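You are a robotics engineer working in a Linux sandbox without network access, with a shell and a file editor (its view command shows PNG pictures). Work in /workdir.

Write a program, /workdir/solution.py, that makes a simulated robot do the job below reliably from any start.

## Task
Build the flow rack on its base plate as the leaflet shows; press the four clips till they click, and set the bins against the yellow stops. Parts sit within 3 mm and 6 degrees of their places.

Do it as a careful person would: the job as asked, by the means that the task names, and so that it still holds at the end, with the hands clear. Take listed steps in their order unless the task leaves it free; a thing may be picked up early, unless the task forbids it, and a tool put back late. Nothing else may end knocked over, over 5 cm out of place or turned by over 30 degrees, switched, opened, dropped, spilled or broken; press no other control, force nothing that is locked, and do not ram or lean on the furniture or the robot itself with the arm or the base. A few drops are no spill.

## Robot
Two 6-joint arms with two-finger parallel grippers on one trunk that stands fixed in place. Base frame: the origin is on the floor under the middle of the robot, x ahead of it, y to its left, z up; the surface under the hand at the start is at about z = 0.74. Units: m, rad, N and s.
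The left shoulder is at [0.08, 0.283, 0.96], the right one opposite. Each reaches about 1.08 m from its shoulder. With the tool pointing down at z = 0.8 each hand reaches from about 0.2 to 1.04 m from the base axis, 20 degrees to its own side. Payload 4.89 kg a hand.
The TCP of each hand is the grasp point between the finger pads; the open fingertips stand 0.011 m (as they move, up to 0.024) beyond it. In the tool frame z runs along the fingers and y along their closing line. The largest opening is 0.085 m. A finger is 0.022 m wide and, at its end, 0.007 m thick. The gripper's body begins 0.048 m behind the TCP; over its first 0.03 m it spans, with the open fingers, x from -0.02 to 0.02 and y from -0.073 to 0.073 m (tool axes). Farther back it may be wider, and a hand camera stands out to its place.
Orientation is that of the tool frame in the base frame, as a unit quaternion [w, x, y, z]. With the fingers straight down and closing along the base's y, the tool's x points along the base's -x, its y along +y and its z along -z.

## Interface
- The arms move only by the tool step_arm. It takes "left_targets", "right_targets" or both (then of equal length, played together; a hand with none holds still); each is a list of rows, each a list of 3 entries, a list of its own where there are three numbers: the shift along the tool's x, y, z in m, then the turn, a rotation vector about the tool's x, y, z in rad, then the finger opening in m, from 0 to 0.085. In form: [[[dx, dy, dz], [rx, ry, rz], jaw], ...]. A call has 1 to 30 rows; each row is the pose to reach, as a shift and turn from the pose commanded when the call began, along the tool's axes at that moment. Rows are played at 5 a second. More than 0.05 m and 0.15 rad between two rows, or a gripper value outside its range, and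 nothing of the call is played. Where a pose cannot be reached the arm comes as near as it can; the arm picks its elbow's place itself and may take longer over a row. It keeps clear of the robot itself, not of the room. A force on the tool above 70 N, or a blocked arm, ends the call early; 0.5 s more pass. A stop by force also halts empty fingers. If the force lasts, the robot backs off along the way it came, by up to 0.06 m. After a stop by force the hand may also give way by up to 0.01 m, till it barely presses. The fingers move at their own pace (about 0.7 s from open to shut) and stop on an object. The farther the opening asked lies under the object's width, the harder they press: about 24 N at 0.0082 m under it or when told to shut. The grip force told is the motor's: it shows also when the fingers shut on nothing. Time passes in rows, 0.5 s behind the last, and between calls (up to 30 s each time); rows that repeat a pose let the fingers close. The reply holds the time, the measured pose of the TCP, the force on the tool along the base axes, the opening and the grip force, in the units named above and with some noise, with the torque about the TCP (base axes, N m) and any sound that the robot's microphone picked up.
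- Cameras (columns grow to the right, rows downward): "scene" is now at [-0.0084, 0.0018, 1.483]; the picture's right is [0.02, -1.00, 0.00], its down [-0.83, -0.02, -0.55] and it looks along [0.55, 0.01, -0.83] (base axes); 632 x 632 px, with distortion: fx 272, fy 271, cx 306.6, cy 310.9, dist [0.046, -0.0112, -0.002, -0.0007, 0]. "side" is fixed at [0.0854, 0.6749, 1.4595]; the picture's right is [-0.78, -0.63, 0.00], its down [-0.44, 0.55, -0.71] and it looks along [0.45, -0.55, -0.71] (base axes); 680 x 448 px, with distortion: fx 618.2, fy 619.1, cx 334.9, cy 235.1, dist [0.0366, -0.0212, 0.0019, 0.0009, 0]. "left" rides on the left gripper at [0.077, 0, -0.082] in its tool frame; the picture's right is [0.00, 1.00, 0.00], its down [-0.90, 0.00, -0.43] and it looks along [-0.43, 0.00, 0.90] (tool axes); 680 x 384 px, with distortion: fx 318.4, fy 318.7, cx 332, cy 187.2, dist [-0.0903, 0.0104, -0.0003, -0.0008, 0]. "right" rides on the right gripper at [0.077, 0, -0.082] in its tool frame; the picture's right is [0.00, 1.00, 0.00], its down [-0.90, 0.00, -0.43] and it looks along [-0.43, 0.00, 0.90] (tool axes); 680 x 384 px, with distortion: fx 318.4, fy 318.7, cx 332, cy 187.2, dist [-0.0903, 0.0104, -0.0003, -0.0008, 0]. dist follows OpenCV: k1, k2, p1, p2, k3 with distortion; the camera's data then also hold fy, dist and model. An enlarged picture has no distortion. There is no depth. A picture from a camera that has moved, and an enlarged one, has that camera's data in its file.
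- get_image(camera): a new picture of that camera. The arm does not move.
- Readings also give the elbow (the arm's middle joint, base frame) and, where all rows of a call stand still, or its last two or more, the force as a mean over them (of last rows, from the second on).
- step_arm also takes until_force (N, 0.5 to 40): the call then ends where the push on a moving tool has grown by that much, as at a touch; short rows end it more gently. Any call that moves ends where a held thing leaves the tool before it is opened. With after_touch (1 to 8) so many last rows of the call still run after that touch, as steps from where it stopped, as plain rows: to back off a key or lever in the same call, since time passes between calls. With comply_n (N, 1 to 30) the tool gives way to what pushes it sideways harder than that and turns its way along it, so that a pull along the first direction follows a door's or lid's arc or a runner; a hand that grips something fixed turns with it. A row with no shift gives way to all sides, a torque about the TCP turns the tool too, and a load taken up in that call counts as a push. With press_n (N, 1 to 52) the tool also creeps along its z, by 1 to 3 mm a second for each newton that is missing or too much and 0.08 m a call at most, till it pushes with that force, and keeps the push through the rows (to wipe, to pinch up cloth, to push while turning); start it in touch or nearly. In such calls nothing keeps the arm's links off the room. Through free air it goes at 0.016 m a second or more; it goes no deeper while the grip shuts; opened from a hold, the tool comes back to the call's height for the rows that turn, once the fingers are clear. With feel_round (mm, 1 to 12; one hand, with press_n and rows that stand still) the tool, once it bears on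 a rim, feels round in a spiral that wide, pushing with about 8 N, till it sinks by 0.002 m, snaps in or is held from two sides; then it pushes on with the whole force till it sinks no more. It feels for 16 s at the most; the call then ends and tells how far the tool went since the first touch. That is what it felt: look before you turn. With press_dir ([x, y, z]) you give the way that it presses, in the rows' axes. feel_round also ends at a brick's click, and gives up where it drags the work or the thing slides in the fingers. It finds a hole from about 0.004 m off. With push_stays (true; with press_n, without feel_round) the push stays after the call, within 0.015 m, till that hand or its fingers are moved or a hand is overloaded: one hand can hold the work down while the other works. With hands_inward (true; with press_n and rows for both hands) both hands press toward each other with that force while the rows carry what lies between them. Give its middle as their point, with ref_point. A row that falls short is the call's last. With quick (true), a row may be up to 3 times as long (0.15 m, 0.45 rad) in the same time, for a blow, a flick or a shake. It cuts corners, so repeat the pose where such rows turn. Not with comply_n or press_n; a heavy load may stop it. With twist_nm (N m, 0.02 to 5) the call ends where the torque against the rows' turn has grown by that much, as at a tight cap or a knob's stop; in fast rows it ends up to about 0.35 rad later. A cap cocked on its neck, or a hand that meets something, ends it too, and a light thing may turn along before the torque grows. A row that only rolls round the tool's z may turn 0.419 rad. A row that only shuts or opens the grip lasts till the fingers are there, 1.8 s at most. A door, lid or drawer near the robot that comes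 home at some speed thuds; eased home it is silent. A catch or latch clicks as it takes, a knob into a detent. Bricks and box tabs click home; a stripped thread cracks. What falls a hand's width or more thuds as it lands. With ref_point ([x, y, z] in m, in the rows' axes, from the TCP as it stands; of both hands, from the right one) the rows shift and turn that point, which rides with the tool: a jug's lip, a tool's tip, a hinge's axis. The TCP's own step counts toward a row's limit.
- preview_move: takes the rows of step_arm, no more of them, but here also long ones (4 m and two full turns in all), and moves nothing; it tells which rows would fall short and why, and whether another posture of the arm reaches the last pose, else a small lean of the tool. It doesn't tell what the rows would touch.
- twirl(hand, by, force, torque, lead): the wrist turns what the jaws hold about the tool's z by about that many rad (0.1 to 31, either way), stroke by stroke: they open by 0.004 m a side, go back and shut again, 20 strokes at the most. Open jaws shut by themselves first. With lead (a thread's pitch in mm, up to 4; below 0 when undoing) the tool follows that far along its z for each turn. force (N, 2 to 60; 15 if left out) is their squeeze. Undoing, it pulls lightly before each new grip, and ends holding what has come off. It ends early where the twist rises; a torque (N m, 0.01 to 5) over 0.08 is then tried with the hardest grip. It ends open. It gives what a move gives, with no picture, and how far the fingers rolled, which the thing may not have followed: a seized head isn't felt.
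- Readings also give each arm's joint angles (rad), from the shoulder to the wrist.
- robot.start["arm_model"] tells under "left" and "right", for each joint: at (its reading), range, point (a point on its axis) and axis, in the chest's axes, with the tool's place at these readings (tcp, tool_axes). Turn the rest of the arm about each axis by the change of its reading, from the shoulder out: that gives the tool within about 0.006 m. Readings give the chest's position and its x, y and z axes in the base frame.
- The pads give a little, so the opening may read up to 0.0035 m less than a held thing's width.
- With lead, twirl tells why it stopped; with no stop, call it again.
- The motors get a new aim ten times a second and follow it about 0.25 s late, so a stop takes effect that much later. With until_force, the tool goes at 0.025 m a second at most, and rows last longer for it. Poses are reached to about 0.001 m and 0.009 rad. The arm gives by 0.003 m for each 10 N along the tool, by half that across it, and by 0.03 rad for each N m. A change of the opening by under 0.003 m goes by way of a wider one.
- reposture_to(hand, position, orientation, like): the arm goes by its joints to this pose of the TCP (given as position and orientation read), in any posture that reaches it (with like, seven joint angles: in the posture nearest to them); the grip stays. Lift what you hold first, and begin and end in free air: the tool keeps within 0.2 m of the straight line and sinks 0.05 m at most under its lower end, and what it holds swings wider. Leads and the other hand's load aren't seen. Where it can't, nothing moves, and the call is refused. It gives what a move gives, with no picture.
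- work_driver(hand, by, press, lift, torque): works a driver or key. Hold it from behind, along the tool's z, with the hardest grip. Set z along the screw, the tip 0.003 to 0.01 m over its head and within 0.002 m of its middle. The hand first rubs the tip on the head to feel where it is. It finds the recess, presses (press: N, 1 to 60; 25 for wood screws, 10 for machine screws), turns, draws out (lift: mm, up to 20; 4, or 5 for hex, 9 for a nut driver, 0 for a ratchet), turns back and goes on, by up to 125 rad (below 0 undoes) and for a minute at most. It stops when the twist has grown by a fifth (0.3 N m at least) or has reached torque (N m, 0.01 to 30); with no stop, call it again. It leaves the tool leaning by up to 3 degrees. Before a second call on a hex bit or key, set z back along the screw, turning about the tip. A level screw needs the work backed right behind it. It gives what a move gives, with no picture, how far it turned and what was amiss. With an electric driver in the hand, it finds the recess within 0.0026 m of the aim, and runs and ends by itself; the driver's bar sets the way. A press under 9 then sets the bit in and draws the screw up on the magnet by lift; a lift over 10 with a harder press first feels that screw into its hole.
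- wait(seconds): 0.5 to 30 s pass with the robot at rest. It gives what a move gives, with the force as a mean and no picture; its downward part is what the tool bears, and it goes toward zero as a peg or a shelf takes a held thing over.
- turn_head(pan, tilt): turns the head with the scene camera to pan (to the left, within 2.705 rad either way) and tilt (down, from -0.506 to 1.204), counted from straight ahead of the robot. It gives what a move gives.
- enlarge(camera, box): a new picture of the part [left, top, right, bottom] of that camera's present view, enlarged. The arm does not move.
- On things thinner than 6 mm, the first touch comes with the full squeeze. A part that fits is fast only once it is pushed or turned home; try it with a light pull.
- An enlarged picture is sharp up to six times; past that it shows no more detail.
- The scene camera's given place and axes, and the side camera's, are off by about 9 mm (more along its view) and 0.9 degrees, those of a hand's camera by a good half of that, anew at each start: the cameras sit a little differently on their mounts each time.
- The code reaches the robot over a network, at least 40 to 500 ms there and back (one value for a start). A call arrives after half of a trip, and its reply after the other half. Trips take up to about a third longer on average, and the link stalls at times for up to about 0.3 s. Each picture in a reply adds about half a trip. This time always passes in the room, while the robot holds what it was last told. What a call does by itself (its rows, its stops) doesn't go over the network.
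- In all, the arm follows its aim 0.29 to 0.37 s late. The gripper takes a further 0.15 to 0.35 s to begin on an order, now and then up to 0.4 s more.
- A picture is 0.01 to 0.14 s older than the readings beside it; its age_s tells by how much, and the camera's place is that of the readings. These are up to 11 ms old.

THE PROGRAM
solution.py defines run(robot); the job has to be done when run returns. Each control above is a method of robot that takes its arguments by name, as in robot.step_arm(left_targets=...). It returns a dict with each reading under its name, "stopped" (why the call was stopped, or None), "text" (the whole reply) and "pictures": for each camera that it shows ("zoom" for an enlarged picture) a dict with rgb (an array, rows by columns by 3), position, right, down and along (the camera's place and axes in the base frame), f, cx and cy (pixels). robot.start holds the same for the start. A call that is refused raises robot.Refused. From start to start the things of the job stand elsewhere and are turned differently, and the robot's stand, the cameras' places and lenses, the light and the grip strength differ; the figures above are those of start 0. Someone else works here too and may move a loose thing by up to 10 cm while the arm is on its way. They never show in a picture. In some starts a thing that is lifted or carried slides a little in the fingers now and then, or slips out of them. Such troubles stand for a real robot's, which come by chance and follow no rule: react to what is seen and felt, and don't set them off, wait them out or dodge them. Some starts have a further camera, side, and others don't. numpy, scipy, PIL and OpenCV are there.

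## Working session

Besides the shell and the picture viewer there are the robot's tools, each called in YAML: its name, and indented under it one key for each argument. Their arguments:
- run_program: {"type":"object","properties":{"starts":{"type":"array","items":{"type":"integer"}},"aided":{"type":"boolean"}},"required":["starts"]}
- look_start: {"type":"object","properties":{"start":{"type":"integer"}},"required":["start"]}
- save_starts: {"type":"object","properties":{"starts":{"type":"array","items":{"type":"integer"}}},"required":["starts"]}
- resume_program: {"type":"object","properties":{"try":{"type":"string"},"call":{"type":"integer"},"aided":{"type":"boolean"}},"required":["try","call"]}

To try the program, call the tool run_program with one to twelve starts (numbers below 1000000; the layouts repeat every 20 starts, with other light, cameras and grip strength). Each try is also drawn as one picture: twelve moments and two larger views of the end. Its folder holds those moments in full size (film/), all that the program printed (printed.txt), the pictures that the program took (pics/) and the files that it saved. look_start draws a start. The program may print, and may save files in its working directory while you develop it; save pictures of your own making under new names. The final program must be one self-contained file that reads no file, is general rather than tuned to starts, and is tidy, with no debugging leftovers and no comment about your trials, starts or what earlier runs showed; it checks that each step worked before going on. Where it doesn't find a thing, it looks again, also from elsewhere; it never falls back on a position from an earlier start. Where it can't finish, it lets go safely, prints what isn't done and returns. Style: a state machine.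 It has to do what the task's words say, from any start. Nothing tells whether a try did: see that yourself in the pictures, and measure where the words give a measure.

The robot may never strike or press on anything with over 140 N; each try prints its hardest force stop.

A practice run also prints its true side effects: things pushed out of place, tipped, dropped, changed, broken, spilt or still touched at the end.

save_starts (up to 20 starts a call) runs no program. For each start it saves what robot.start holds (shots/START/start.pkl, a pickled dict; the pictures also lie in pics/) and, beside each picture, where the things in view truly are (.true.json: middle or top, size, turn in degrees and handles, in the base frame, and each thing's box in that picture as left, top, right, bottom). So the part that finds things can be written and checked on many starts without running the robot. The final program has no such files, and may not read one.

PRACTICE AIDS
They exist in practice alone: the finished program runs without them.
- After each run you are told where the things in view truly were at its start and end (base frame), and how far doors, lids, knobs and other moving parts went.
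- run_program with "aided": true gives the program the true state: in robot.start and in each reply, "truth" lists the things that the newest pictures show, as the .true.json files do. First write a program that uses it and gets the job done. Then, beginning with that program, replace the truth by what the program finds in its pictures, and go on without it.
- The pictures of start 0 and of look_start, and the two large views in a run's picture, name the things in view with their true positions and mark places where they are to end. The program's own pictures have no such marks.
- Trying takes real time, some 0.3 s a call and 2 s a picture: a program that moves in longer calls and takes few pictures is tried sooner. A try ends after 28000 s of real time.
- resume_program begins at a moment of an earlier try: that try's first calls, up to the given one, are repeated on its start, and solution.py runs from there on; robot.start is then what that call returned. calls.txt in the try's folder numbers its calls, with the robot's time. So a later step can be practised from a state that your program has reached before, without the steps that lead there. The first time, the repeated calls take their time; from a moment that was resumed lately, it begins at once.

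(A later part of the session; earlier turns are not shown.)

```bash
cd /workdir && cat src/d_*.py src/e_*.py
```

```text
# ------------------------------------------------------------------------------------------ vision

COLOURS = ("black", "blue", "green", "grey", "red", "yellow")
DIRECTIONS = 8
MARGIN = 100
PATCH = 0.06
ON_LEVEL = (0.02, 0.02, 0, 0, 0, 0.3)


def ramp(values, low, high):
    return np.clip((values - low) / (high - low), 0, 1)


def sampled(image, pixels):
    """The image's values at pixels, an array of rows by columns by 2."""
    return cv2.remap(image, pixels.astype(np.float32), None, cv2.INTER_LINEAR)


class View:
    """A picture without distortion, with its camera's pose and the fingers that stand in it.

    The mount is how the camera truly sits against the pose that is told for it.
    """

    def __init__(self, picture, camera_pose, fingers=(), mount=np.eye(4)):
        self.rgb = cv2.GaussianBlur(picture["rgb"].astype(np.float32), (0, 0), 0.8)
        self.focal = picture["f"]
        self.centre = np.array([picture["cx"], picture["cy"]])
        self.size = np.array(self.rgb.shape[1::-1])
        self.told_pose = camera_pose
        self.pose = camera_pose @ mount
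        self.fingers = list(fingers)
        self.coarse = {}
        self.slopes = [cv2.Scharr(self.rgb, -1, *order, scale=1 / 32) for order in ((1, 0), (0, 1))]

    @property
    def eye(self):
        return self.pose[:3, 3]

    def project(self, points):
        local = (points - self.eye) @ self.pose[:3, :3]
        return self.centre + self.focal * local[..., :2] / np.maximum(local[..., 2:], MM)

    def point_at(self, pixel, height):
        """The point at this height that the pixel shows."""
        ray = turned(self.pose, np.append((pixel - self.centre) / self.focal, 1))
        return self.eye + ray * (height - self.eye[2]) / ray[2]

    def scale(self, point):
        """Pixels per metre at the point."""
        return self.focal / max((point - self.eye) @ self.pose[:3, 2], 0.03)

    @cached_property
    def colours(self):
        """For each colour, a picture of how well it matches; the blue table sets the balance."""
        red, green, blue = self.rgb.transpose(2, 0, 1)
        table = (blue > 1.5 * red) & (green > 1.3 * red) & (blue > green) & (blue < 1.45 * green)
        if table.mean() > 0.01:
            gain = np.array([0.53, 1, 1.32]) / np.median(self.rgb[table], 0)
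        else:
            gain = 1 / 120
        balanced = (self.rgb * gain + 0.02).astype(np.float32)
        red, green, blue = balanced.transpose(2, 0, 1)
        warmth, coolness, value = red / green, blue / green, balanced.max(2)
        paleness = balanced.min(2) / value
        bluish = ramp(warmth, 0.85, 0.7) * ramp(coolness, 1.05, 1.18)
        return {"table": bluish * ramp(coolness, 1.6, 1.45) * ramp(value, 0.5, 0.7),
                "blue": bluish * ramp(coolness, 1.4, 1.52) * ramp(value, 0.25, 0.4),
                "black": ramp(value, 0.8, 0.6) * ramp(warmth, 1.5, 1.25) * ramp(coolness, 0.6, 0.8),
                "grey": ramp(paleness, 0.6, 0.75) * ramp(value, 0.5, 0.7),
                "red": ramp(warmth, 1.2, 1.5) * ramp(coolness, 0.45, 0.65),
                "yellow": ramp(coolness, 0.88, 0.72) * ramp(warmth, 0.82, 0.95) * ramp(warmth, 1.9, 1.6),
                "green": ramp(warmth, 0.85, 0.72) * ramp(coolness, 1.05, 0.92)}

    @cached_property
    def layers(self):
        """Pictures of the edge strength in each direction, then those of the colours."""
        dx, dy = self.slopes
        xx, yy, xy = (dx * dx).sum(2), (dy * dy).sum(2), (dx * dy).sum(2)
        angle = 0.5 * np.arctan2(2 * xy, xx - yy)
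        size = np.maximum(np.sqrt(xx + yy) - 1.5, 0)
        edges = [size / (size + 6) * np.cos(angle - k * np.pi / DIRECTIONS) ** 8 for k in range(DIRECTIONS)]
        return edges + [self.colours[name] for name in COLOURS]

    def coarse_layers(self, shrink):
        """The layers made smaller, with widened edges and a margin."""
        if shrink not in self.coarse:
            spread = np.ones((2 * int(1.4 * shrink + 0.5) + 1,) * 2)
            layers = [cv2.dilate(layer, spread) for layer in self.layers[:DIRECTIONS]]
            layers = [cv2.resize(layer, None, fx=1 / shrink, fy=1 / shrink, interpolation=cv2.INTER_AREA)
                      for layer in layers + self.layers[DIRECTIONS:]]
            self.coarse[shrink] = np.pad((255 * np.array(layers)).astype(np.uint8),
                                         ((0, 0), (MARGIN, MARGIN), (MARGIN, MARGIN)), constant_values=90)
        return self.coarse[shrink]

    def colour_at(self, points, colour):
        return sampled(self.colours[colour], self.project(points)[None])[0]

    def shows(self, points, blockers=()):
        """Whether each point is in the picture and not behind the fingers or a blocker."""
        pixels = self.project(points)
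        seen = ((pixels > 3) & (pixels < self.size - 4)).all(1)
        rays = unit(points - self.eye)
        for blocker in [*self.fingers, *blockers]:
            near = seen & (length(np.cross(rays, blocker.position - self.eye)) < blocker.shape.radius)
            if near.any():
                seen[near] = ~blocker.hides(points[near] - 4 * MM * rays[near], self.eye, 0.7 * MM)
        return seen

    def edge_matches(self, thing, chosen, reach):
        """For chosen edge points of the thing: the nearby edge pixel, its normal and its strength."""
        points, directions = (values[chosen] for values in thing.shape.edges[:2])
        pixels = self.project(moved(thing.pose, points))
        along = unit(self.project(moved(thing.pose, points + MM * directions)) - pixels)
        normals = along[:, ::-1] * (1, -1)
        steps = np.arange(-np.ceil(reach) - 1, np.ceil(reach) + 2)
        lines = pixels[:, None] + steps[:, None] * normals[:, None]
        slopes = np.stack([sampled(slope, lines) for slope in self.slopes], -1)
        across = length(np.einsum("nscd,nd->nsc", slopes, normals))
        askew = length(np.einsum("nscd,nd->nsc", slopes, along))
        clean = np.maximum(across - 1.5 * askew - 0.5, 0)[:, 1:-1]
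        before, here, after = across[:, :-2], across[:, 1:-1], across[:, 2:]
        strength = clean / (clean + 4) * ((here >= before) & (here > after))
        best = np.argmax(strength * np.exp(-0.5 * (steps[1:-1] / reach) ** 2), 1)
        index = np.arange(len(best)), best
        fraction = 0.5 * (after - before)[index] / np.maximum((2 * here - before - after)[index], 1e-3)
        offsets = steps[1:-1][best] + np.clip(fraction, -0.5, 0.5)
        return pixels + offsets[:, None] * normals, normals, strength[index]


@lru_cache(maxsize=20000)
def facing(shape, eye):
    """Indices of the shape's edge points, of its outline and of its skin points seen from the eye."""
    eye = np.array(eye)
    points, _, first, second = shape.edges
    fronts = [np.sum((eye - points) * normals, 1) > 0 for normals in (first, second)]
    on_outline = fronts[0] != fronts[1]
    creased = fronts[0] & fronts[1] & (np.sum(first * second, 1) < 0.8)
    edges = thinned(np.flatnonzero(on_outline | creased), 500)
    edges = edges[~shape.hides(points[edges], eye, -0.05 * MM)]
    points, normals, colours = shape.skin
    squareness = np.sum(unit(eye - points) * normals, 1)
    lots = np.arange(len(points)) * 0.618034 % 1
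    skin = np.concatenate([thinned(np.flatnonzero((squareness > lots) & (colours == colour)), 90)
                           for colour in COLOURS])
    skin = skin[~shape.hides(points[skin], eye, -0.05 * MM)]
    return edges, edges[on_outline[edges]], skin


def seen_edges(view, thing, blockers):
    edges = facing(thing.shape, tuple(moved(inverse(thing.pose), view.eye).round(3)))[0]
    return edges[view.shows(moved(thing.pose, thing.shape.edges[0][edges]), blockers)]


def edge_misfit(view, thing_pose, points, targets, normals):
    """How far, in pixels, the model's edge points lie off the picture's edges."""
    return np.sum((view.project(moved(thing_pose, points)) - targets) * normals, 1)


def fit(thing, views, freedom, blockers=(), reaches=(4, 2.5, 1.5, 1), axes=np.eye(4)):
    """The thing moved so that its edges meet those in the views.

    Freedom tells how far it may be off in each of the three shifts and three turns about the axes.
    Edges are sought within each of the reaches (mm) in turn.
    """
    free = np.flatnonzero(freedom)
    basis = np.diag(np.array(freedom, float))[free]
    change = np.zeros(len(free))
    for reach in reaches:
        now = thing.at(nudged(thing.pose, change @ basis, axes))
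        matches = []
        for view in views:
            chosen = seen_edges(view, now, blockers)
            if len(chosen) > 10:
                pixels = max(reach * MM * view.scale(now.position), 1.5)
                matches.append((view, pixels, thing.shape.edges[0][chosen],
                                *view.edge_matches(now, chosen, pixels)))
        for _ in range(3):
            poses = [nudged(thing.pose, (change + step) @ basis, axes)
                     for step in [0, *1e-3 * np.eye(len(free))]]
            normal_matrix, pull = 4 * np.eye(len(free)), -4 * change
            for view, pixels, points, targets, normals, strength in matches:
                misfit, *others = [edge_misfit(view, p, points, targets, normals) for p in poses]
                slopes = (np.array(others) - misfit) / 1e-3
                weights = strength ** 2 / (1 + (misfit / (0.4 * pixels)) ** 2)
                normal_matrix += (slopes * weights) @ slopes.T
                pull -= (slopes * weights) @ misfit
            change = change + np.linalg.solve(normal_matrix, pull)
    return thing.at(nudged(thing.pose, change @ basis, axes))


def coverage(thing, views, blockers=()):
    """The share of the thing that lies in sight in at least one of the views."""
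    points = moved(thing.pose, thinned(thing.shape.skin[0], 60))
    return np.any([view.shows(points, blockers) for view in views], 0).mean()


def rated(thing, views, blockers=()):
    """The thing with its score: from 0 to 1, how well its outline and colours agree with the views."""
    shape = thing.shape
    strengths, matches = [np.zeros(8)], {}
    for view in views:
        _, outline, skin = facing(shape, tuple(moved(inverse(thing.pose), view.eye).round(3)))
        seen = outline[view.shows(moved(thing.pose, shape.edges[0][outline]), blockers)]
        if len(seen) < 10:
            continue
        pixels = max(MM * view.scale(thing.position), 2)
        targets, normals, strength = view.edge_matches(thing, seen, pixels)
        misfit = edge_misfit(view, thing.pose, shape.edges[0][seen], targets, normals)
        strengths.append(np.minimum(1.6 * strength, 1) * np.exp(-(misfit / pixels) ** 2))
        points, paints = moved(thing.pose, shape.skin[0][skin]), shape.skin[2][skin]
        shown = view.shows(points, blockers)
        for paint in set(paints[shown]):
            matches.setdefault(paint, [1, 1]).extend(view.colour_at(points[shown & (paints == paint)], paint))
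    colours = np.prod([ramp(np.mean(values), -0.1, 0.75) for values in matches.values()])
    return Thing(shape, thing.pose, thing.kind, float(np.concatenate(strengths).mean() * colours))


def slide_model(view, thing, headings, reach):
    """The thing at the heading and the place within reach where it best meets a coarse picture."""
    shape = thing.shape
    cell = max(1.2 * MM, shape.radius / 65, reach / 45)
    shrink = max(round(2 * cell * view.scale(thing.position)) / 2, 1)
    half = min(int(reach * view.scale(thing.position) / shrink) + 1, MARGIN // 2 - 1)
    layers = view.coarse_layers(shrink)
    windows = np.lib.stride_tricks.sliding_window_view(layers, (2 * half + 1,) * 2, axis=(1, 2))

    def response(layer, pixels):
        corners = np.round((pixels + 0.5) / shrink - 0.5).astype(int) + MARGIN - half
        columns, rows = np.clip(corners, 0, np.array(windows.shape[2:0:-1]) - 1).T
        return windows[layer, rows, columns].sum(0, dtype=np.uint16) / (255.0 * max(len(pixels), 1))

    best = thing.at(thing.pose)
    for heading in headings:
        trial = nudged(thing.pose, heading * np.eye(6)[5])
        _, outline, skin = facing(shape, tuple((moved(inverse(trial), view.eye) / 0.03).round() * 0.03))
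        outline, skin = thinned(outline, 120), thinned(skin, 40)
        scores = response(DIRECTIONS + np.searchsorted(COLOURS, shape.skin[2][skin]),
                          view.project(moved(trial, shape.skin[0][skin])))
        if scores.max() < 0.2:
            break
        if scores.max() < max(best.score, 0.5):
            continue
        points, directions = (values[outline] for values in shape.edges[:2])
        pixels = view.project(moved(trial, points))
        along = view.project(moved(trial, points + MM * directions)) - pixels
        layer = np.round(np.arctan2(-along[:, 0], along[:, 1]) * DIRECTIONS / np.pi).astype(int)
        scores = np.minimum(1.15 * scores, 1) * response(layer % DIRECTIONS, pixels)
        if scores.max() > best.score:
            shift = (np.array(np.unravel_index(scores.argmax(), scores.shape))[::-1] - half) * shrink
            trial[:3, 3] = view.point_at(view.project(thing.position) + shift, thing.position[2])
            best = Thing(shape, trial, thing.kind, scores.max())
    return best


def search_patch(views, guess, reach=0.65 * PATCH):
    """Rough finds of a thing that lies as the guess does, within reach of it and at any heading."""
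    kind = guess.kind
    step = min(15 * DEG, max(7 * MM / guess.shape.radius, 3 * DEG))
    up = turned(inverse(guess.pose), Z)
    if kind.spin_axis is not None and abs(up @ kind.spin_axis) > 0.9:
        headings = [0]
    else:
        alike = kind.spin_axis is not None or any(turned(twin, up) @ up > 0.9 for twin in kind.twins[1:])
        headings = np.arange(0, np.pi if alike else 2 * np.pi, step)
    showing = [view for view in views if view.shows(guess.position[None])[0]]
    showing.sort(key=lambda view: np.abs(view.project(guess.position) / view.size - 0.5).max())
    finds = []
    for view in showing[:2]:
        rough = slide_model(view, guess, headings, reach)
        if rough.score > 0.25:
            finds.append(slide_model(view, rough, np.linspace(-step, step, 7), 10 * MM))
    return finds


def best_of(things):
    return max(things, key=lambda thing: thing.score)


def best_fit(guesses, views, freedom, blockers=(), **options):
    """Of the fits that start from each of the guesses, the one that agrees best with the views."""
    return best_of([rated(fit(guess, views, freedom, blockers, **options), views, blockers)
                    for guess in guesses])


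def deviation(thing, wanted):
    """How far a part is from a pose, and by what angle, leaving out turns that make no difference."""
    kind, step = thing.kind, inverse(wanted) @ thing.pose
    if kind.spin_axis is None:
        return min(apart(twin, step) for twin in kind.twins)
    return length(step[:3, 3]), np.arcsin(min(length(np.cross(turned(step, kind.spin_axis), kind.spin_axis)), 1))


def distinct(finds, count):
    """The best finds, leaving out those that repeat a better one."""
    kept = []
    for find in sorted(finds, key=lambda thing: -thing.score):
        if len(kept) < count and not any(np.less(deviation(find, other.pose), (8 * MM, 0.2)).all()
                                         for other in kept):
            kept.append(find)
    return kept


def camera_pose_of(picture):
    axes = np.column_stack([picture[name] for name in ("right", "down", "along")])
    return pose(picture["position"], rotvec_of(axes))


def enlarged(robot, camera, camera_pose, points):
    """An enlarged picture from the camera that takes in the points, as far as its view goes."""
    lens = robot.start["pictures"][camera]
    size = np.array(lens["rgb"].shape[1::-1])
    local = moved(inverse(camera_pose), points)
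    pixels = (lens["cx"], lens["cy"]) + lens["f"] * local[:, :2] / np.maximum(local[:, 2:], 0.02)
    low = np.clip(pixels.min(0), 0, size - 60)
    high = np.clip(pixels.max(0), low + 60, size)
    return robot.enlarge(camera=camera, box=[int(edge) for edge in (*low, *high)])["pictures"]["zoom"]


def around(points, margin):
    """The points, each moved by the margin to four sides."""
    return (np.reshape(points, (-1, 1, 3)) + margin * np.array([X, -X, Y, -Y])).reshape(-1, 3)


# -------------------------------------------------------------------------------------------- arms

OPEN, SHUT = 0.085, 0.0
DOWNWARD = turn(Y, np.pi)
CAMERA = pose((0.077, 0, -0.082), -0.445 * Y) @ turn(Z, np.pi / 2)
GAZE = 0.27
FAST, BRISK, SLOW, GENTLE = 45 * MM, 25 * MM, 15 * MM, 5 * MM


class Halted(Exception):
    """A step could not be carried through."""


class Arm:
    """One arm with its gripper and camera."""

    def __init__(self, robot, side):
        self.robot = robot
        self.side = side
        self.outward = 1 if side == "left" else -1
        self.shoulder = np.add(robot.start["chest position"], robot.start["arm_model"][side]["point"][0])
        self.rest = pose(self.shoulder + (0.24, 0.26 * self.outward, 0.17), 0.9 * self.outward * Z) @ DOWNWARD
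        self.reply = robot.start
        self.jaw = OPEN
        self.mount = np.eye(4)
        self.clicked = False

    def reading(self, name):
        return np.array(self.reply[f"{self.side}_{name}"])

    @property
    def pose(self):
        rotation = Rotation.from_quat(np.roll(self.reading("orientation"), -1))
        return pose(self.reading("position"), rotation.as_rotvec())

    @property
    def width(self):
        return float(np.clip(self.reading("grip_width"), SHUT, OPEN))

    @property
    def resting(self):
        return apart(self.pose, self.rest)[0] < 0.03

    def bearing(self, point):
        x, y, _ = point - self.shoulder
        return np.arctan2(y, x)

    def lookout(self, point, distance, heading, slant):
        """The tool pose from which the camera sees the point past the fingers, slanting outward."""
        lean = turned(turn(Z, self.bearing(point)), -slant * Y)
        tool = pose(rotvec=lean) @ turn(Z, heading) @ DOWNWARD @ turn(Y, GAZE)
        eye = point - distance * turned(tool @ turn(Y, -GAZE), Z)
        return shifted(tool, eye - turned(tool, CAMERA[:3, 3]))

    def posture(self, tools):
        """For tool poses: the arm's pan, the wrist's roll, the arm's span and the wrist's joints."""
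        wrist = tools[..., :3, 3] - 0.242 * tools[..., :3, 2]
        x, y, _ = np.moveaxis(wrist - self.shoulder, -1, 0)
        pan = np.arctan2(y, x) + self.outward * np.arcsin(0.134 / np.maximum(np.hypot(x, y), 0.134))
        ahead = np.stack([np.cos(pan), np.sin(pan), 0 * pan], -1)
        aside = np.cross(Z, ahead)
        pitch = np.arctan2(-np.sum(tools[..., :3, 2] * ahead, -1), -tools[..., 2, 2])[..., None]
        roll = np.arctan2(-np.sum(tools[..., :3, 0] * aside, -1), np.sum(tools[..., :3, 1] * aside, -1))
        bend = wrist + 0.1 * (np.sin(pitch) * Z - np.cos(pitch) * ahead)
        forearm = bend + 0.134 * self.outward * aside
        return pan, roll, length(forearm - self.shoulder), (wrist, bend, forearm)

    def strain(self, tools):
        """How awkward tool poses are for this arm; infinite where they are out of its reach."""
        _, roll, span, _ = self.posture(tools)
        tilt = np.arccos(np.clip(-tools[..., 2, 2], -1, 1))
        nearness = length((tools[..., :3, 3] - self.shoulder)[..., :2])
        cost = (tilt / (15 * DEG) + 0.3 * abs(roll) + 3 * ramp(span, 0.72, 0.805)
                + 3 * ramp(span, 0.24, 0.13) + 3 * ramp(nearness, 0.28, 0.16))
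        possible = (abs(roll) < 2.98) & (span > 0.13) & (span < 0.805) & (tilt < 66 * DEG)
        return np.where(possible, cost, np.inf)

    def wrist_clear(self, tool, things):
        """Whether the wrist's links keep off the things."""
        wrist, bend, forearm = self.posture(tool)[3]
        points = np.concatenate([np.linspace(wrist, bend, 3), np.linspace(bend, forearm, 4)])
        return all(thing.shape.distance(moved(inverse(thing.pose), points)).min() > 0.06
                   for thing in things if thing.bounds[1][2] > points[:, 2].min() - 0.06)

    def swing(self, start, end):
        """Poses from start to end on an arc round the shoulder, with the wrist's roll kept in range."""
        def coordinates(tool):
            x, y, z = tool[:3, 3] - self.shoulder
            lean = unit(np.cross(-Z, tool[:3, 2])) * np.arccos(np.clip(-tool[2, 2], -1, 1))
            unwound = sum(self.posture(tool)[:2])
            heading = unwound + wrapped(heading_of(pose(rotvec=-lean) @ tool) - unwound)
            return np.array([np.arctan2(y, x), np.hypot(x, y), z, heading, *lean])

        def tool_at(angle, radius, height, heading, *lean):
            position = self.shoulder + (radius * np.cos(angle), radius * np.sin(angle), height)
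            return pose(position, lean) @ turn(Z, heading) @ DOWNWARD

        first, last = coordinates(start), coordinates(end)
        way = length((last - first)[:3] * (max(first[1], last[1]), 1, 1))
        count = int(max(way / FAST, length((last - first)[3:]) / 0.12)) + 1
        return [tool_at(*values) for values in np.linspace(first, last, count + 1)[1:]]

    def rows(self, start, tools):
        """The tool poses as targets for a call that begins at start."""
        rows, rotvec = [], np.zeros(3)
        for tool in tools:
            step = inverse(start) @ tool
            short = rotvec_of(step)
            both_ways = np.array([short, short - 2 * np.pi * unit(short)])
            rotvec = both_ways[length(both_ways - rotvec).argmin()]
            rows.append([step[:3, 3].tolist(), rotvec.tolist(), self.jaw])
        return {f"{self.side}_targets": rows}

    def reaches(self, tools):
        """Whether the robot lets this arm swing to the first of the poses and go on through the rest."""
        way = thinned(np.array(self.swing(self.pose, tools[0])), 10)
        return "fall short" not in self.robot.preview_move(**self.rows(self.pose, [*way, *tools[1:]]))["text"]

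    def follow(self, tools, touch=None):
        """Moves through the poses and comes to rest. Tells whether a push of touch (N) ended the move."""
        start, options = self.pose, {"until_force": touch} if touch else {}
        for first in range(0, len(tools), 24):
            leg = tools[first:first + 24]
            pause = leg[-1:] * 2 if first + 24 >= len(tools) else []
            self.reply = self.robot.step_arm(**self.rows(start, leg + pause), **options)
            self.clicked |= any(sound in str(self.reply.get("heard")) for sound in ("snap", "click"))
            reason = self.reply["stopped"]
            if reason and touch and "as much as was asked" in reason:
                return True
            if reason:
                raise Halted(reason)
            start = leg[-1]
            if apart(self.pose, start)[0] > (20 * MM if pause else 50 * MM):
                raise Halted("the arm fell short")
        return False

    def feel_to(self, tool, touch=5):
        """Moves straight to the pose through what should be free air, stopping at any touch."""
        if self.follow(line(self.pose, tool, GENTLE), touch):
            raise Halted("the hand touched something on its way")

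    def settle(self, tool):
        """Feels its way to the pose, and corrects what the arm's play leaves over."""
        for _ in range(3):
            self.feel_to(tool)
            if np.less(apart(self.pose, tool), (0.7 * MM, 0.012)).all():
                return

    def set_jaw(self, jaw):
        self.jaw = float(jaw)
        self.follow([self.pose])

    def view(self, points):
        """A view of the points from the hand's camera."""
        picture = enlarged(self.robot, self.side, self.pose @ CAMERA @ self.mount, points)
        told = camera_pose_of(picture)
        told[:3, 3] = moved(self.pose, CAMERA[:3, 3])
        return View(picture, told, [gripper(self.pose, self.width, with_camera=False)], self.mount)
```

```bash
cd /workdir && cat src/f_*.py src/g_*.py
```

```text
# --------------------------------------------------------------------------------------- the bench

SURE, DOUBTFUL = 0.45, 0.3
KIT_AREA = np.array([(-0.33, -0.37), (0.24, 0.34)])
SPARE_AREA = np.array([(-0.29, -0.28), (0.11, 0.28)])
ANYHOW = (0.02, 0.02, 0.02, 0.3, 0.3, 0.3)


def grid(area, spacing):
    return [(x, y) for x in np.arange(*area[:, 0], spacing) for y in np.arange(*area[:, 1], spacing)]


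def spot_plate(view, height):
    """The likeliest places of the base plate in a wide view."""
    guesses = [Thing(PLATE.shape, pose((x, y, height)), PLATE)
               for x, y in grid(np.array([(0.35, -0.65), (1.0, 0.7)]), 0.1)]
    return distinct([find for guess in guesses for find in search_patch([view], guess, 0.07)], 3)


def fit_plate(view, plate, headings, reach=0.04):
    """The plate as one view shows it, sought near a guess, turned by any of the headings."""
    guesses = [slide_model(view, plate, heading + np.arange(-8, 9, 2) * DEG, reach) for heading in headings]
    return best_fit(guesses, [view], (0.02, 0.02, 0.01, 0, 0, 0.1), reaches=(9, 6, 4, 2.5, 1.5))


def calibrated(plate, sightings, reaches):
    """Corrects the mounts of the hand cameras so that all views agree on the plate, and returns it.

    Each sighting is an arm, a view from its camera and the plate's pose as that view alone has it.
    """
    arms = list(dict.fromkeys(arm for arm, _, _ in sightings))
    unknowns = np.concatenate([np.zeros(4)] + [[*arm.mount[:3, 3], *rotvec_of(arm.mount)] for arm in arms])

    def applied(values):
        for arm, mount in zip(arms, values[4:].reshape(-1, 2, 3)):
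            arm.mount = pose(*mount)
        for arm, view, _ in sightings:
            view.pose = view.told_pose @ arm.mount
        return nudged(plate.pose, np.array([*values[:3], 0, 0, values[3]]))

    def misfits(values, matches):
        frame = applied(values)
        return np.concatenate([edge_misfit(view, frame, points, targets, normals) * weights
                               for view, points, targets, normals, weights in matches] + [10 * values])

    poses = [seen for _, _, seen in sightings]
    for reach in reaches:
        matches = []
        for (_, view, _), seen in zip(sightings, poses):
            chosen, scale = seen_edges(view, plate.at(seen), ()), MM * view.scale(plate.position)
            if len(chosen) > 30:
                targets, normals, strength = view.edge_matches(plate.at(seen), chosen, max(reach * scale, 1.5))
                matches.append((view, plate.shape.edges[0][chosen], targets, normals, strength / scale))
        unknowns = least_squares(misfits, unknowns, args=(matches,), loss="soft_l1", f_scale=0.1,
                                 x_scale=1e-3, max_nfev=30).x
        poses = [applied(unknowns)] * len(sightings)
    return rated(plate.at(poses[0]), [view for _, view, _ in sightings])


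class Bench:
    """What is known to stand on the bench."""

    def __init__(self, plate):
        self.plate = plate
        self.leaflet = None
        self.loose = []
        self.placed = {}
        self.phantoms = []

    @property
    def frame(self):
        return self.plate.pose

    @property
    def level(self):
        return self.frame[2, 3]

    def things(self, without=None):
        things = [self.plate, *(Thing(shape, self.frame) for shape in STANDS), self.leaflet,
                  *self.placed.values(), *self.loose]
        return [thing for thing in things if thing is not None and thing is not without]

    def lacking(self):
        """How many parts of each kind are unaccounted for."""
        return KIT - Counter(part.kind for part in [*self.loose, *self.placed.values()])

    def wanted(self, place):
        """The part as it should sit at a place; one that rides on another part follows that one."""
        frame = self.frame
        if place.carrier in self.placed:
            frame = self.placed[place.carrier].pose @ inverse(place.carrier.pose)
        return Thing(place.kind.shape, frame @ place.pose, place.kind)

    def find_leaflet(self, view, frame):
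        """Looks for the leaflet's stand behind the plate, which the view has at frame."""
        guess = Thing(LEAFLET.shape, frame @ pose((0.26, 0, -LEAFLET.shape.low[2])), LEAFLET)
        found = best_fit([slide_model(view, guess, np.arange(-30, 31, 2) * DEG, 0.1)], [view],
                         (0.03, 0.03, 0, 0, 0, 0.1), reaches=(15, 10, 6, 4))
        if self.leaflet is None or found.score > self.leaflet.score:
            self.leaflet = Thing(found.shape, self.frame @ inverse(frame) @ found.pose, LEAFLET, found.score)

    def candidates(self, kind, rest, views, fallen):
        """Things in the views that look like a part lying in the given way."""
        guesses = [Thing(kind.shape, self.frame @ pose((x, y, 0)) @ rest, kind) for x, y in grid(KIT_AREA + 0.02, PATCH)]
        height = self.level + (2 * MM if fallen else np.mean(kind.footings))
        rough = [find for guess in guesses for find in search_patch(views, guess.standing_on(height))]
        for find in distinct([find for find in rough if self.has_room(find, 10 * MM)], 6 + 4 * self.lacking()[kind]):
            if fallen:
                yield best_fit(self.both_ways(find), views, ANYHOW, self.things(), reaches=(6, 4, 2.5, 1.5, 1))
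                continue
            for footing in kind.footings:
                found = best_fit(self.both_ways(find.standing_on(self.level + footing)), views, ON_LEVEL, self.things())
                if not footing or found.clearance(self.things(), 0.01) < 2 * MM:
                    yield found

    def find(self, views, fallen=False):
        """Looks in the views for the parts that are unaccounted for: upright, or lying anyhow."""
        finds = [find for kind in self.lacking() for rest in (kind.rests if fallen else kind.rests[:1])
                 for find in self.candidates(kind, rest, views, fallen)]
        for find in sorted(finds, key=lambda thing: -thing.score):
            if (find.score > SURE and self.lacking()[find.kind] and self.has_room(find, 2.5 * MM)
                    and coverage(find, views, self.things()) > 0.5):
                self.loose.append(find)

    @staticmethod
    def both_ways(part):
        """The part as it is and, unless that makes no difference, turned end for end."""
        return [part] if len(part.kind.twins) > 1 else [part, part.at(part.pose @ HALF_TURN)]

    def has_room(self, find, overlap):
        """Whether a part could be where it was found, given everything else."""
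        x_y = moved(inverse(self.frame), find.position)[:2]
        known = [*self.loose, *self.placed.values(), *(p for p in self.phantoms if p.kind is find.kind)]
        return (((x_y > KIT_AREA[0]) & (x_y < KIT_AREA[1])).all() and find.bottom > self.level - overlap
                and all(length(find.position - part.position) > 12 * MM for part in known)
                and find.clearance(self.things(), 0) > -overlap)

    def check_loose(self, views):
        """Follows the loose parts that the views show, and forgets those that are gone."""
        for part in list(self.loose):
            others = self.things(without=part)
            if coverage(part, views, others) > 0.65 and rated(part, views, others).score < 0.7 * part.score:
                self.loose.remove(part)
                found = best_fit([part], views, ON_LEVEL, others)
                if found.score > DOUBTFUL:
                    self.loose.append(found)

    def measured(self, place, views):
        """The part at a place as the views show it."""
        wanted, others = self.wanted(place), self.things(without=self.placed.get(place))
        play = np.array(place.play) * (np.array(place.play) > (5 * MM,) * 3 + (10 * DEG,) * 3)
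        guesses = [wanted.at(nudged(wanted.pose, share * play, wanted.pose))
                   for share in ((0, -0.3, 0.3, -0.6, 0.6) if play.any() else (0,))]
        return best_fit(guesses, views, place.play, others, reaches=(2.5, 1.5, 1), axes=wanted.pose)

    def in_place(self, place, part, distance=2 * MM):
        off = deviation(part, self.frame @ place.pose)
        return part.score > DOUBTFUL and np.less(off, (distance, 4 * DEG)).all()

    def check_placed(self, views):
        """Takes back the placed parts that the views show to be off, with all that was put on them."""
        for place, part in list(self.placed.items()):
            if place in self.placed and coverage(part, views, self.things(without=part)) > 0.5:
                self.placed[place] = self.measured(place, views)
                if not self.in_place(place, self.placed[place], 2.7 * MM):
                    self.take_back(place)

    def take_back(self, place):
        wanted, part = self.wanted(place), self.placed.pop(place)
        if part.score > SURE:
            self.loose.append(part)
        for later in PLACES[PLACES.index(place):]:
            if later in self.placed and self.wanted(later).clearance([wanted], 2 * MM) < MM:
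                self.take_back(later)


# ---------------------------------------------------------------------------------------- planning

STANDOFF = 0.1
BERTH = 0.02
FINGER_GAPS = np.array([6, 3.5, 1.5]) * MM
LEAST_GAP = 1.0 * MM
PROBED = np.array([15, 30, 50, 75, 100]) * MM


def first_of(options):
    return next(filter(None, options), None)


def backed(tool, distance):
    return tool @ pose(-distance * Z)


@dataclass
class Target:
    """Where to leave a part: any of the poses, each with a cost, by way of shifts in the base frame."""
    poses: np.ndarray
    costs: np.ndarray
    way_in: tuple = (0.015 * Z,)
    push: float = 3
    place: Place = None


@dataclass
class Stance:
    """The part's pose and the hand's pose and opening where the part is taken or left."""
    part_pose: np.ndarray
    tool: np.ndarray
    jaw: float
    cost: float


@dataclass
class Plan:
    arm: Arm
    part: Thing
    hold: Hold
    pick: Stance
    put: Stance
    target: Target


@lru_cache(maxsize=None)
def can_close(kind, hold):
    """Whether the fingers can close to the hold's width without meeting other bits of the part."""
    return gripper(hold.pose, hold.width + 2 * MM).clearance([Thing(kind.shape, UPRIGHT)], MM) > 0.5 * MM


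class Planner:
    """Chooses arms, holds and routes that keep clear of everything on the bench."""

    def __init__(self, bench, arms):
        self.bench = bench
        self.arms = arms
        self.failures = Counter()
        self.refusals = {arm: [] for arm in arms}

    def strain(self, arm, tools):
        """The arm's strain at tool poses; infinite near those that the robot has refused."""
        cost = arm.strain(tools) + 2 * np.maximum(-tools[..., 2, 0], 0)
        for refused in self.refusals[arm]:
            offsets = length(np.swapaxes(tools - refused, -1, -2))
            cost = np.where((offsets < (0.8, 0.8, 0.15, 0.02)).all(-1), np.inf, cost)
        return cost

    def stance(self, arm, part, hold, others, way_in=()):
        """The best stance for a hold on the part among the others, or None where the hand has no room."""
        tool, level = part.pose @ hold.pose, self.bench.level
        top = way_in[0] if len(way_in) else 0
        loaded = [shifted(tool, shift) for shift in [0 * Z, *way_in, *(top + np.outer(PROBED, Z))]]
        if (gripper(tool, hold.width).bottom < level + 0.5 * MM or not arm.wrist_clear(tool, others)
                or min(joint[2] for joint in arm.posture(tool)[3]) < level + 0.08
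                or any(gripper(p, hold.width).clearance(others, MM) < 0.5 * MM for p in loaded)):
            return None
        best, empty = None, [shifted(tool, 4 * MM * Z)] + [backed(tool, distance) for distance in PROBED]
        least = LEAST_GAP
        for finger_gap in FINGER_GAPS:
            jaw, gap = min(hold.width + 2 * finger_gap, OPEN), finger_gap
            for probed in empty:
                if gap > least:
                    gap = gripper(probed, jaw).clearance(others, gap)
            if gap > least and gripper(tool, jaw).clearance(others, MM) > 0.5 * MM:
                best, least = Stance(part.pose, tool, jaw, FINGER_GAPS[0] / gap - 1), gap
        return best

    def best_stance(self, arm, part, hold, poses, costs, others, way_in=()):
        """Of the stances for the part at each of the poses, the cheapest."""
        best = None
        for index in np.argsort(costs)[:24]:
            if costs[index] >= (best.cost if best else np.inf):
                break
            stance = self.stance(arm, part.at(poses[index]), hold, others, way_in)
            if stance:
                stance.cost += costs[index]
                best = stance if best is None or stance.cost < best.cost else best
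        return best

    def plan(self, parts, target, things):
        """The cheapest way to bring one of the parts to the target, clear of the things, or None."""
        options = []
        for arm, part in itertools.product(self.arms, parts):
            poses = part.pose @ part.kind.likenesses
            tools = np.array([hold.pose for hold in part.kind.holds])[:, None]
            picks = self.strain(arm, poses @ tools)
            puts = self.strain(arm, target.poses @ tools) + target.costs
            for hold, pick_costs, put_costs in zip(part.kind.holds, picks, puts):
                base = hold.cost + 0.6 * self.failures[hold] ** 2 + arm.resting
                options.append((base + pick_costs.min() + put_costs.min(), base,
                                arm, part, hold, poses, pick_costs, put_costs))
        best, least = None, np.inf
        for bound, base, arm, part, hold, poses, pick_costs, put_costs in sorted(options, key=lambda o: o[0]):
            if bound >= least:
                break
            others = [thing for thing in things if thing is not part]
            pick = can_close(part.kind, hold) and self.best_stance(arm, part, hold, poses, pick_costs, others)
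            put = pick and self.best_stance(arm, part, hold, target.poses, put_costs, others, target.way_in)
            if put and base + pick.cost + put.cost < least:
                best, least = Plan(arm, part, hold, pick, put, target), base + pick.cost + put.cost
        return best

    def place_target(self, place):
        wanted = self.bench.wanted(place).pose
        poses = wanted @ place.kind.likenesses
        return Target(poses, np.zeros(len(poses)), turned(wanted, place.way_in), place.push, place)

    def spare_target(self, part, rest, keep_off):
        """Roomy spots on the bare table where the part could lie in the given way."""
        bench, others, spots = self.bench, [*self.bench.things(without=part), *keep_off], []
        for (x, y), heading in itertools.product(grid(SPARE_AREA, 0.04), np.arange(0, 360, 45) * DEG):
            there = part.at(bench.frame @ pose((x, y, 0), heading * Z) @ rest).standing_on(bench.level)
            outline = moved(inverse(bench.frame), there.corners)[:, :2]
            if ((outline > SPARE_AREA[0]) & (outline < SPARE_AREA[1])).all():
                room, (way, angle) = there.clearance(others, 0.05), deviation(part, there.pose)
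                if room > 6 * MM and (way > 0.04 or angle > 30 * DEG):
                    spots.append((0.1 / room + 3 * way + 3 * np.hypot(x, y), there.pose))
        spots = sorted(spots, key=lambda spot: spot[0])[:150]
        poses = np.array([there @ twin for _, there in spots for twin in part.kind.twins]).reshape(-1, 4, 4)
        return Target(poses, np.repeat([cost for cost, _ in spots], len(part.kind.twins)), 0.015 * Z[None], 3)

    def set_aside(self, part, keep_off=()):
        """A plan that leaves the part on the bare table, as near to upright as it can."""
        targets = (self.spare_target(part, rest, keep_off) for rest in part.kind.rests)
        return first_of(self.plan([part], target, self.bench.things()) for target in targets if len(target.poses))

    def can_lift(self, part, besides=()):
        poses = part.pose @ part.kind.likenesses
        return self.plan([part], Target(poses, np.zeros(len(poses))), [*self.bench.things(), *besides]) is not None

    def in_the_way(self, target):
        """The loose parts that lie where a place's part goes in, or that it would shut in."""
        wanted = self.bench.wanted(target.place)
        path = [wanted.at(shifted(wanted.pose, shift))
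                for shift in (0 * Z, *target.way_in, target.way_in[0] + 0.03 * Z)]
        return [part for part in self.bench.loose
                if part.clearance(path, 3 * MM) < 2 * MM
                or (part.clearance([self.bench.plate], 0.02) < 0.01
                    and not self.can_lift(part, [wanted]) and self.can_lift(part))]

    def next_plan(self, place):
        """A plan that fills the place, or else one that clears the way for it or turns its part up."""
        bench, target = self.bench, self.place_target(place)
        blocking, hands = sorted(self.in_the_way(target), key=lambda part: -part.top), []
        parts = [part for part in blocking or bench.loose if part.kind is place.kind]
        if len(blocking) < 2 and (plan := self.plan(parts, target, bench.things())):
            return plan
        movable = [part for part in bench.loose if self.can_lift(part)]
        if plan := self.plan(parts, target, [thing for thing in bench.things() if thing not in movable]):
            hands = [gripper(backed(stance.tool, distance), stance.jaw)
                     for stance in (plan.pick, plan.put) for distance in (0, *PROBED)]
            blocking += [part for part in movable if part is not plan.part
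                         and part.clearance(hands, FINGER_GAPS[0]) < LEAST_GAP]
        return first_of(self.set_aside(part, hands) for part in blocking + parts if part in movable)

    def is_free(self, arm, tool, load=None):
        """Whether the hand and its load, given in the tool's frame, are well above and off everything."""
        things = self.bench.things()
        floor = max([self.bench.level + 0.03] + [part.top for part in self.bench.loose]) + 0.015
        bodies = [gripper(tool, max(arm.width, arm.jaw))] + ([load.at(tool @ load.pose)] if load else [])
        return arm.wrist_clear(tool, things) and all(
            body.bottom > floor and body.clearance(things, BERTH) >= BERTH for body in bodies)

    def route(self, arm, end, load=None):
        """Poses that take the hand up, across and down to end."""
        start = arm.pose
        for height in np.arange(min(start[2, 3], end[2, 3]), self.bench.level + 0.5, 0.015):
            first, last = (shifted(tool, max(height - tool[2, 3], 0) * Z) for tool in (start, end))
            across = arm.swing(first, last)
            if all(self.is_free(arm, tool, load) for tool in [first, last, *across]):
                return line(start, first, BRISK) + across + line(last, end, BRISK)
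        raise Halted("there is no free route")
```

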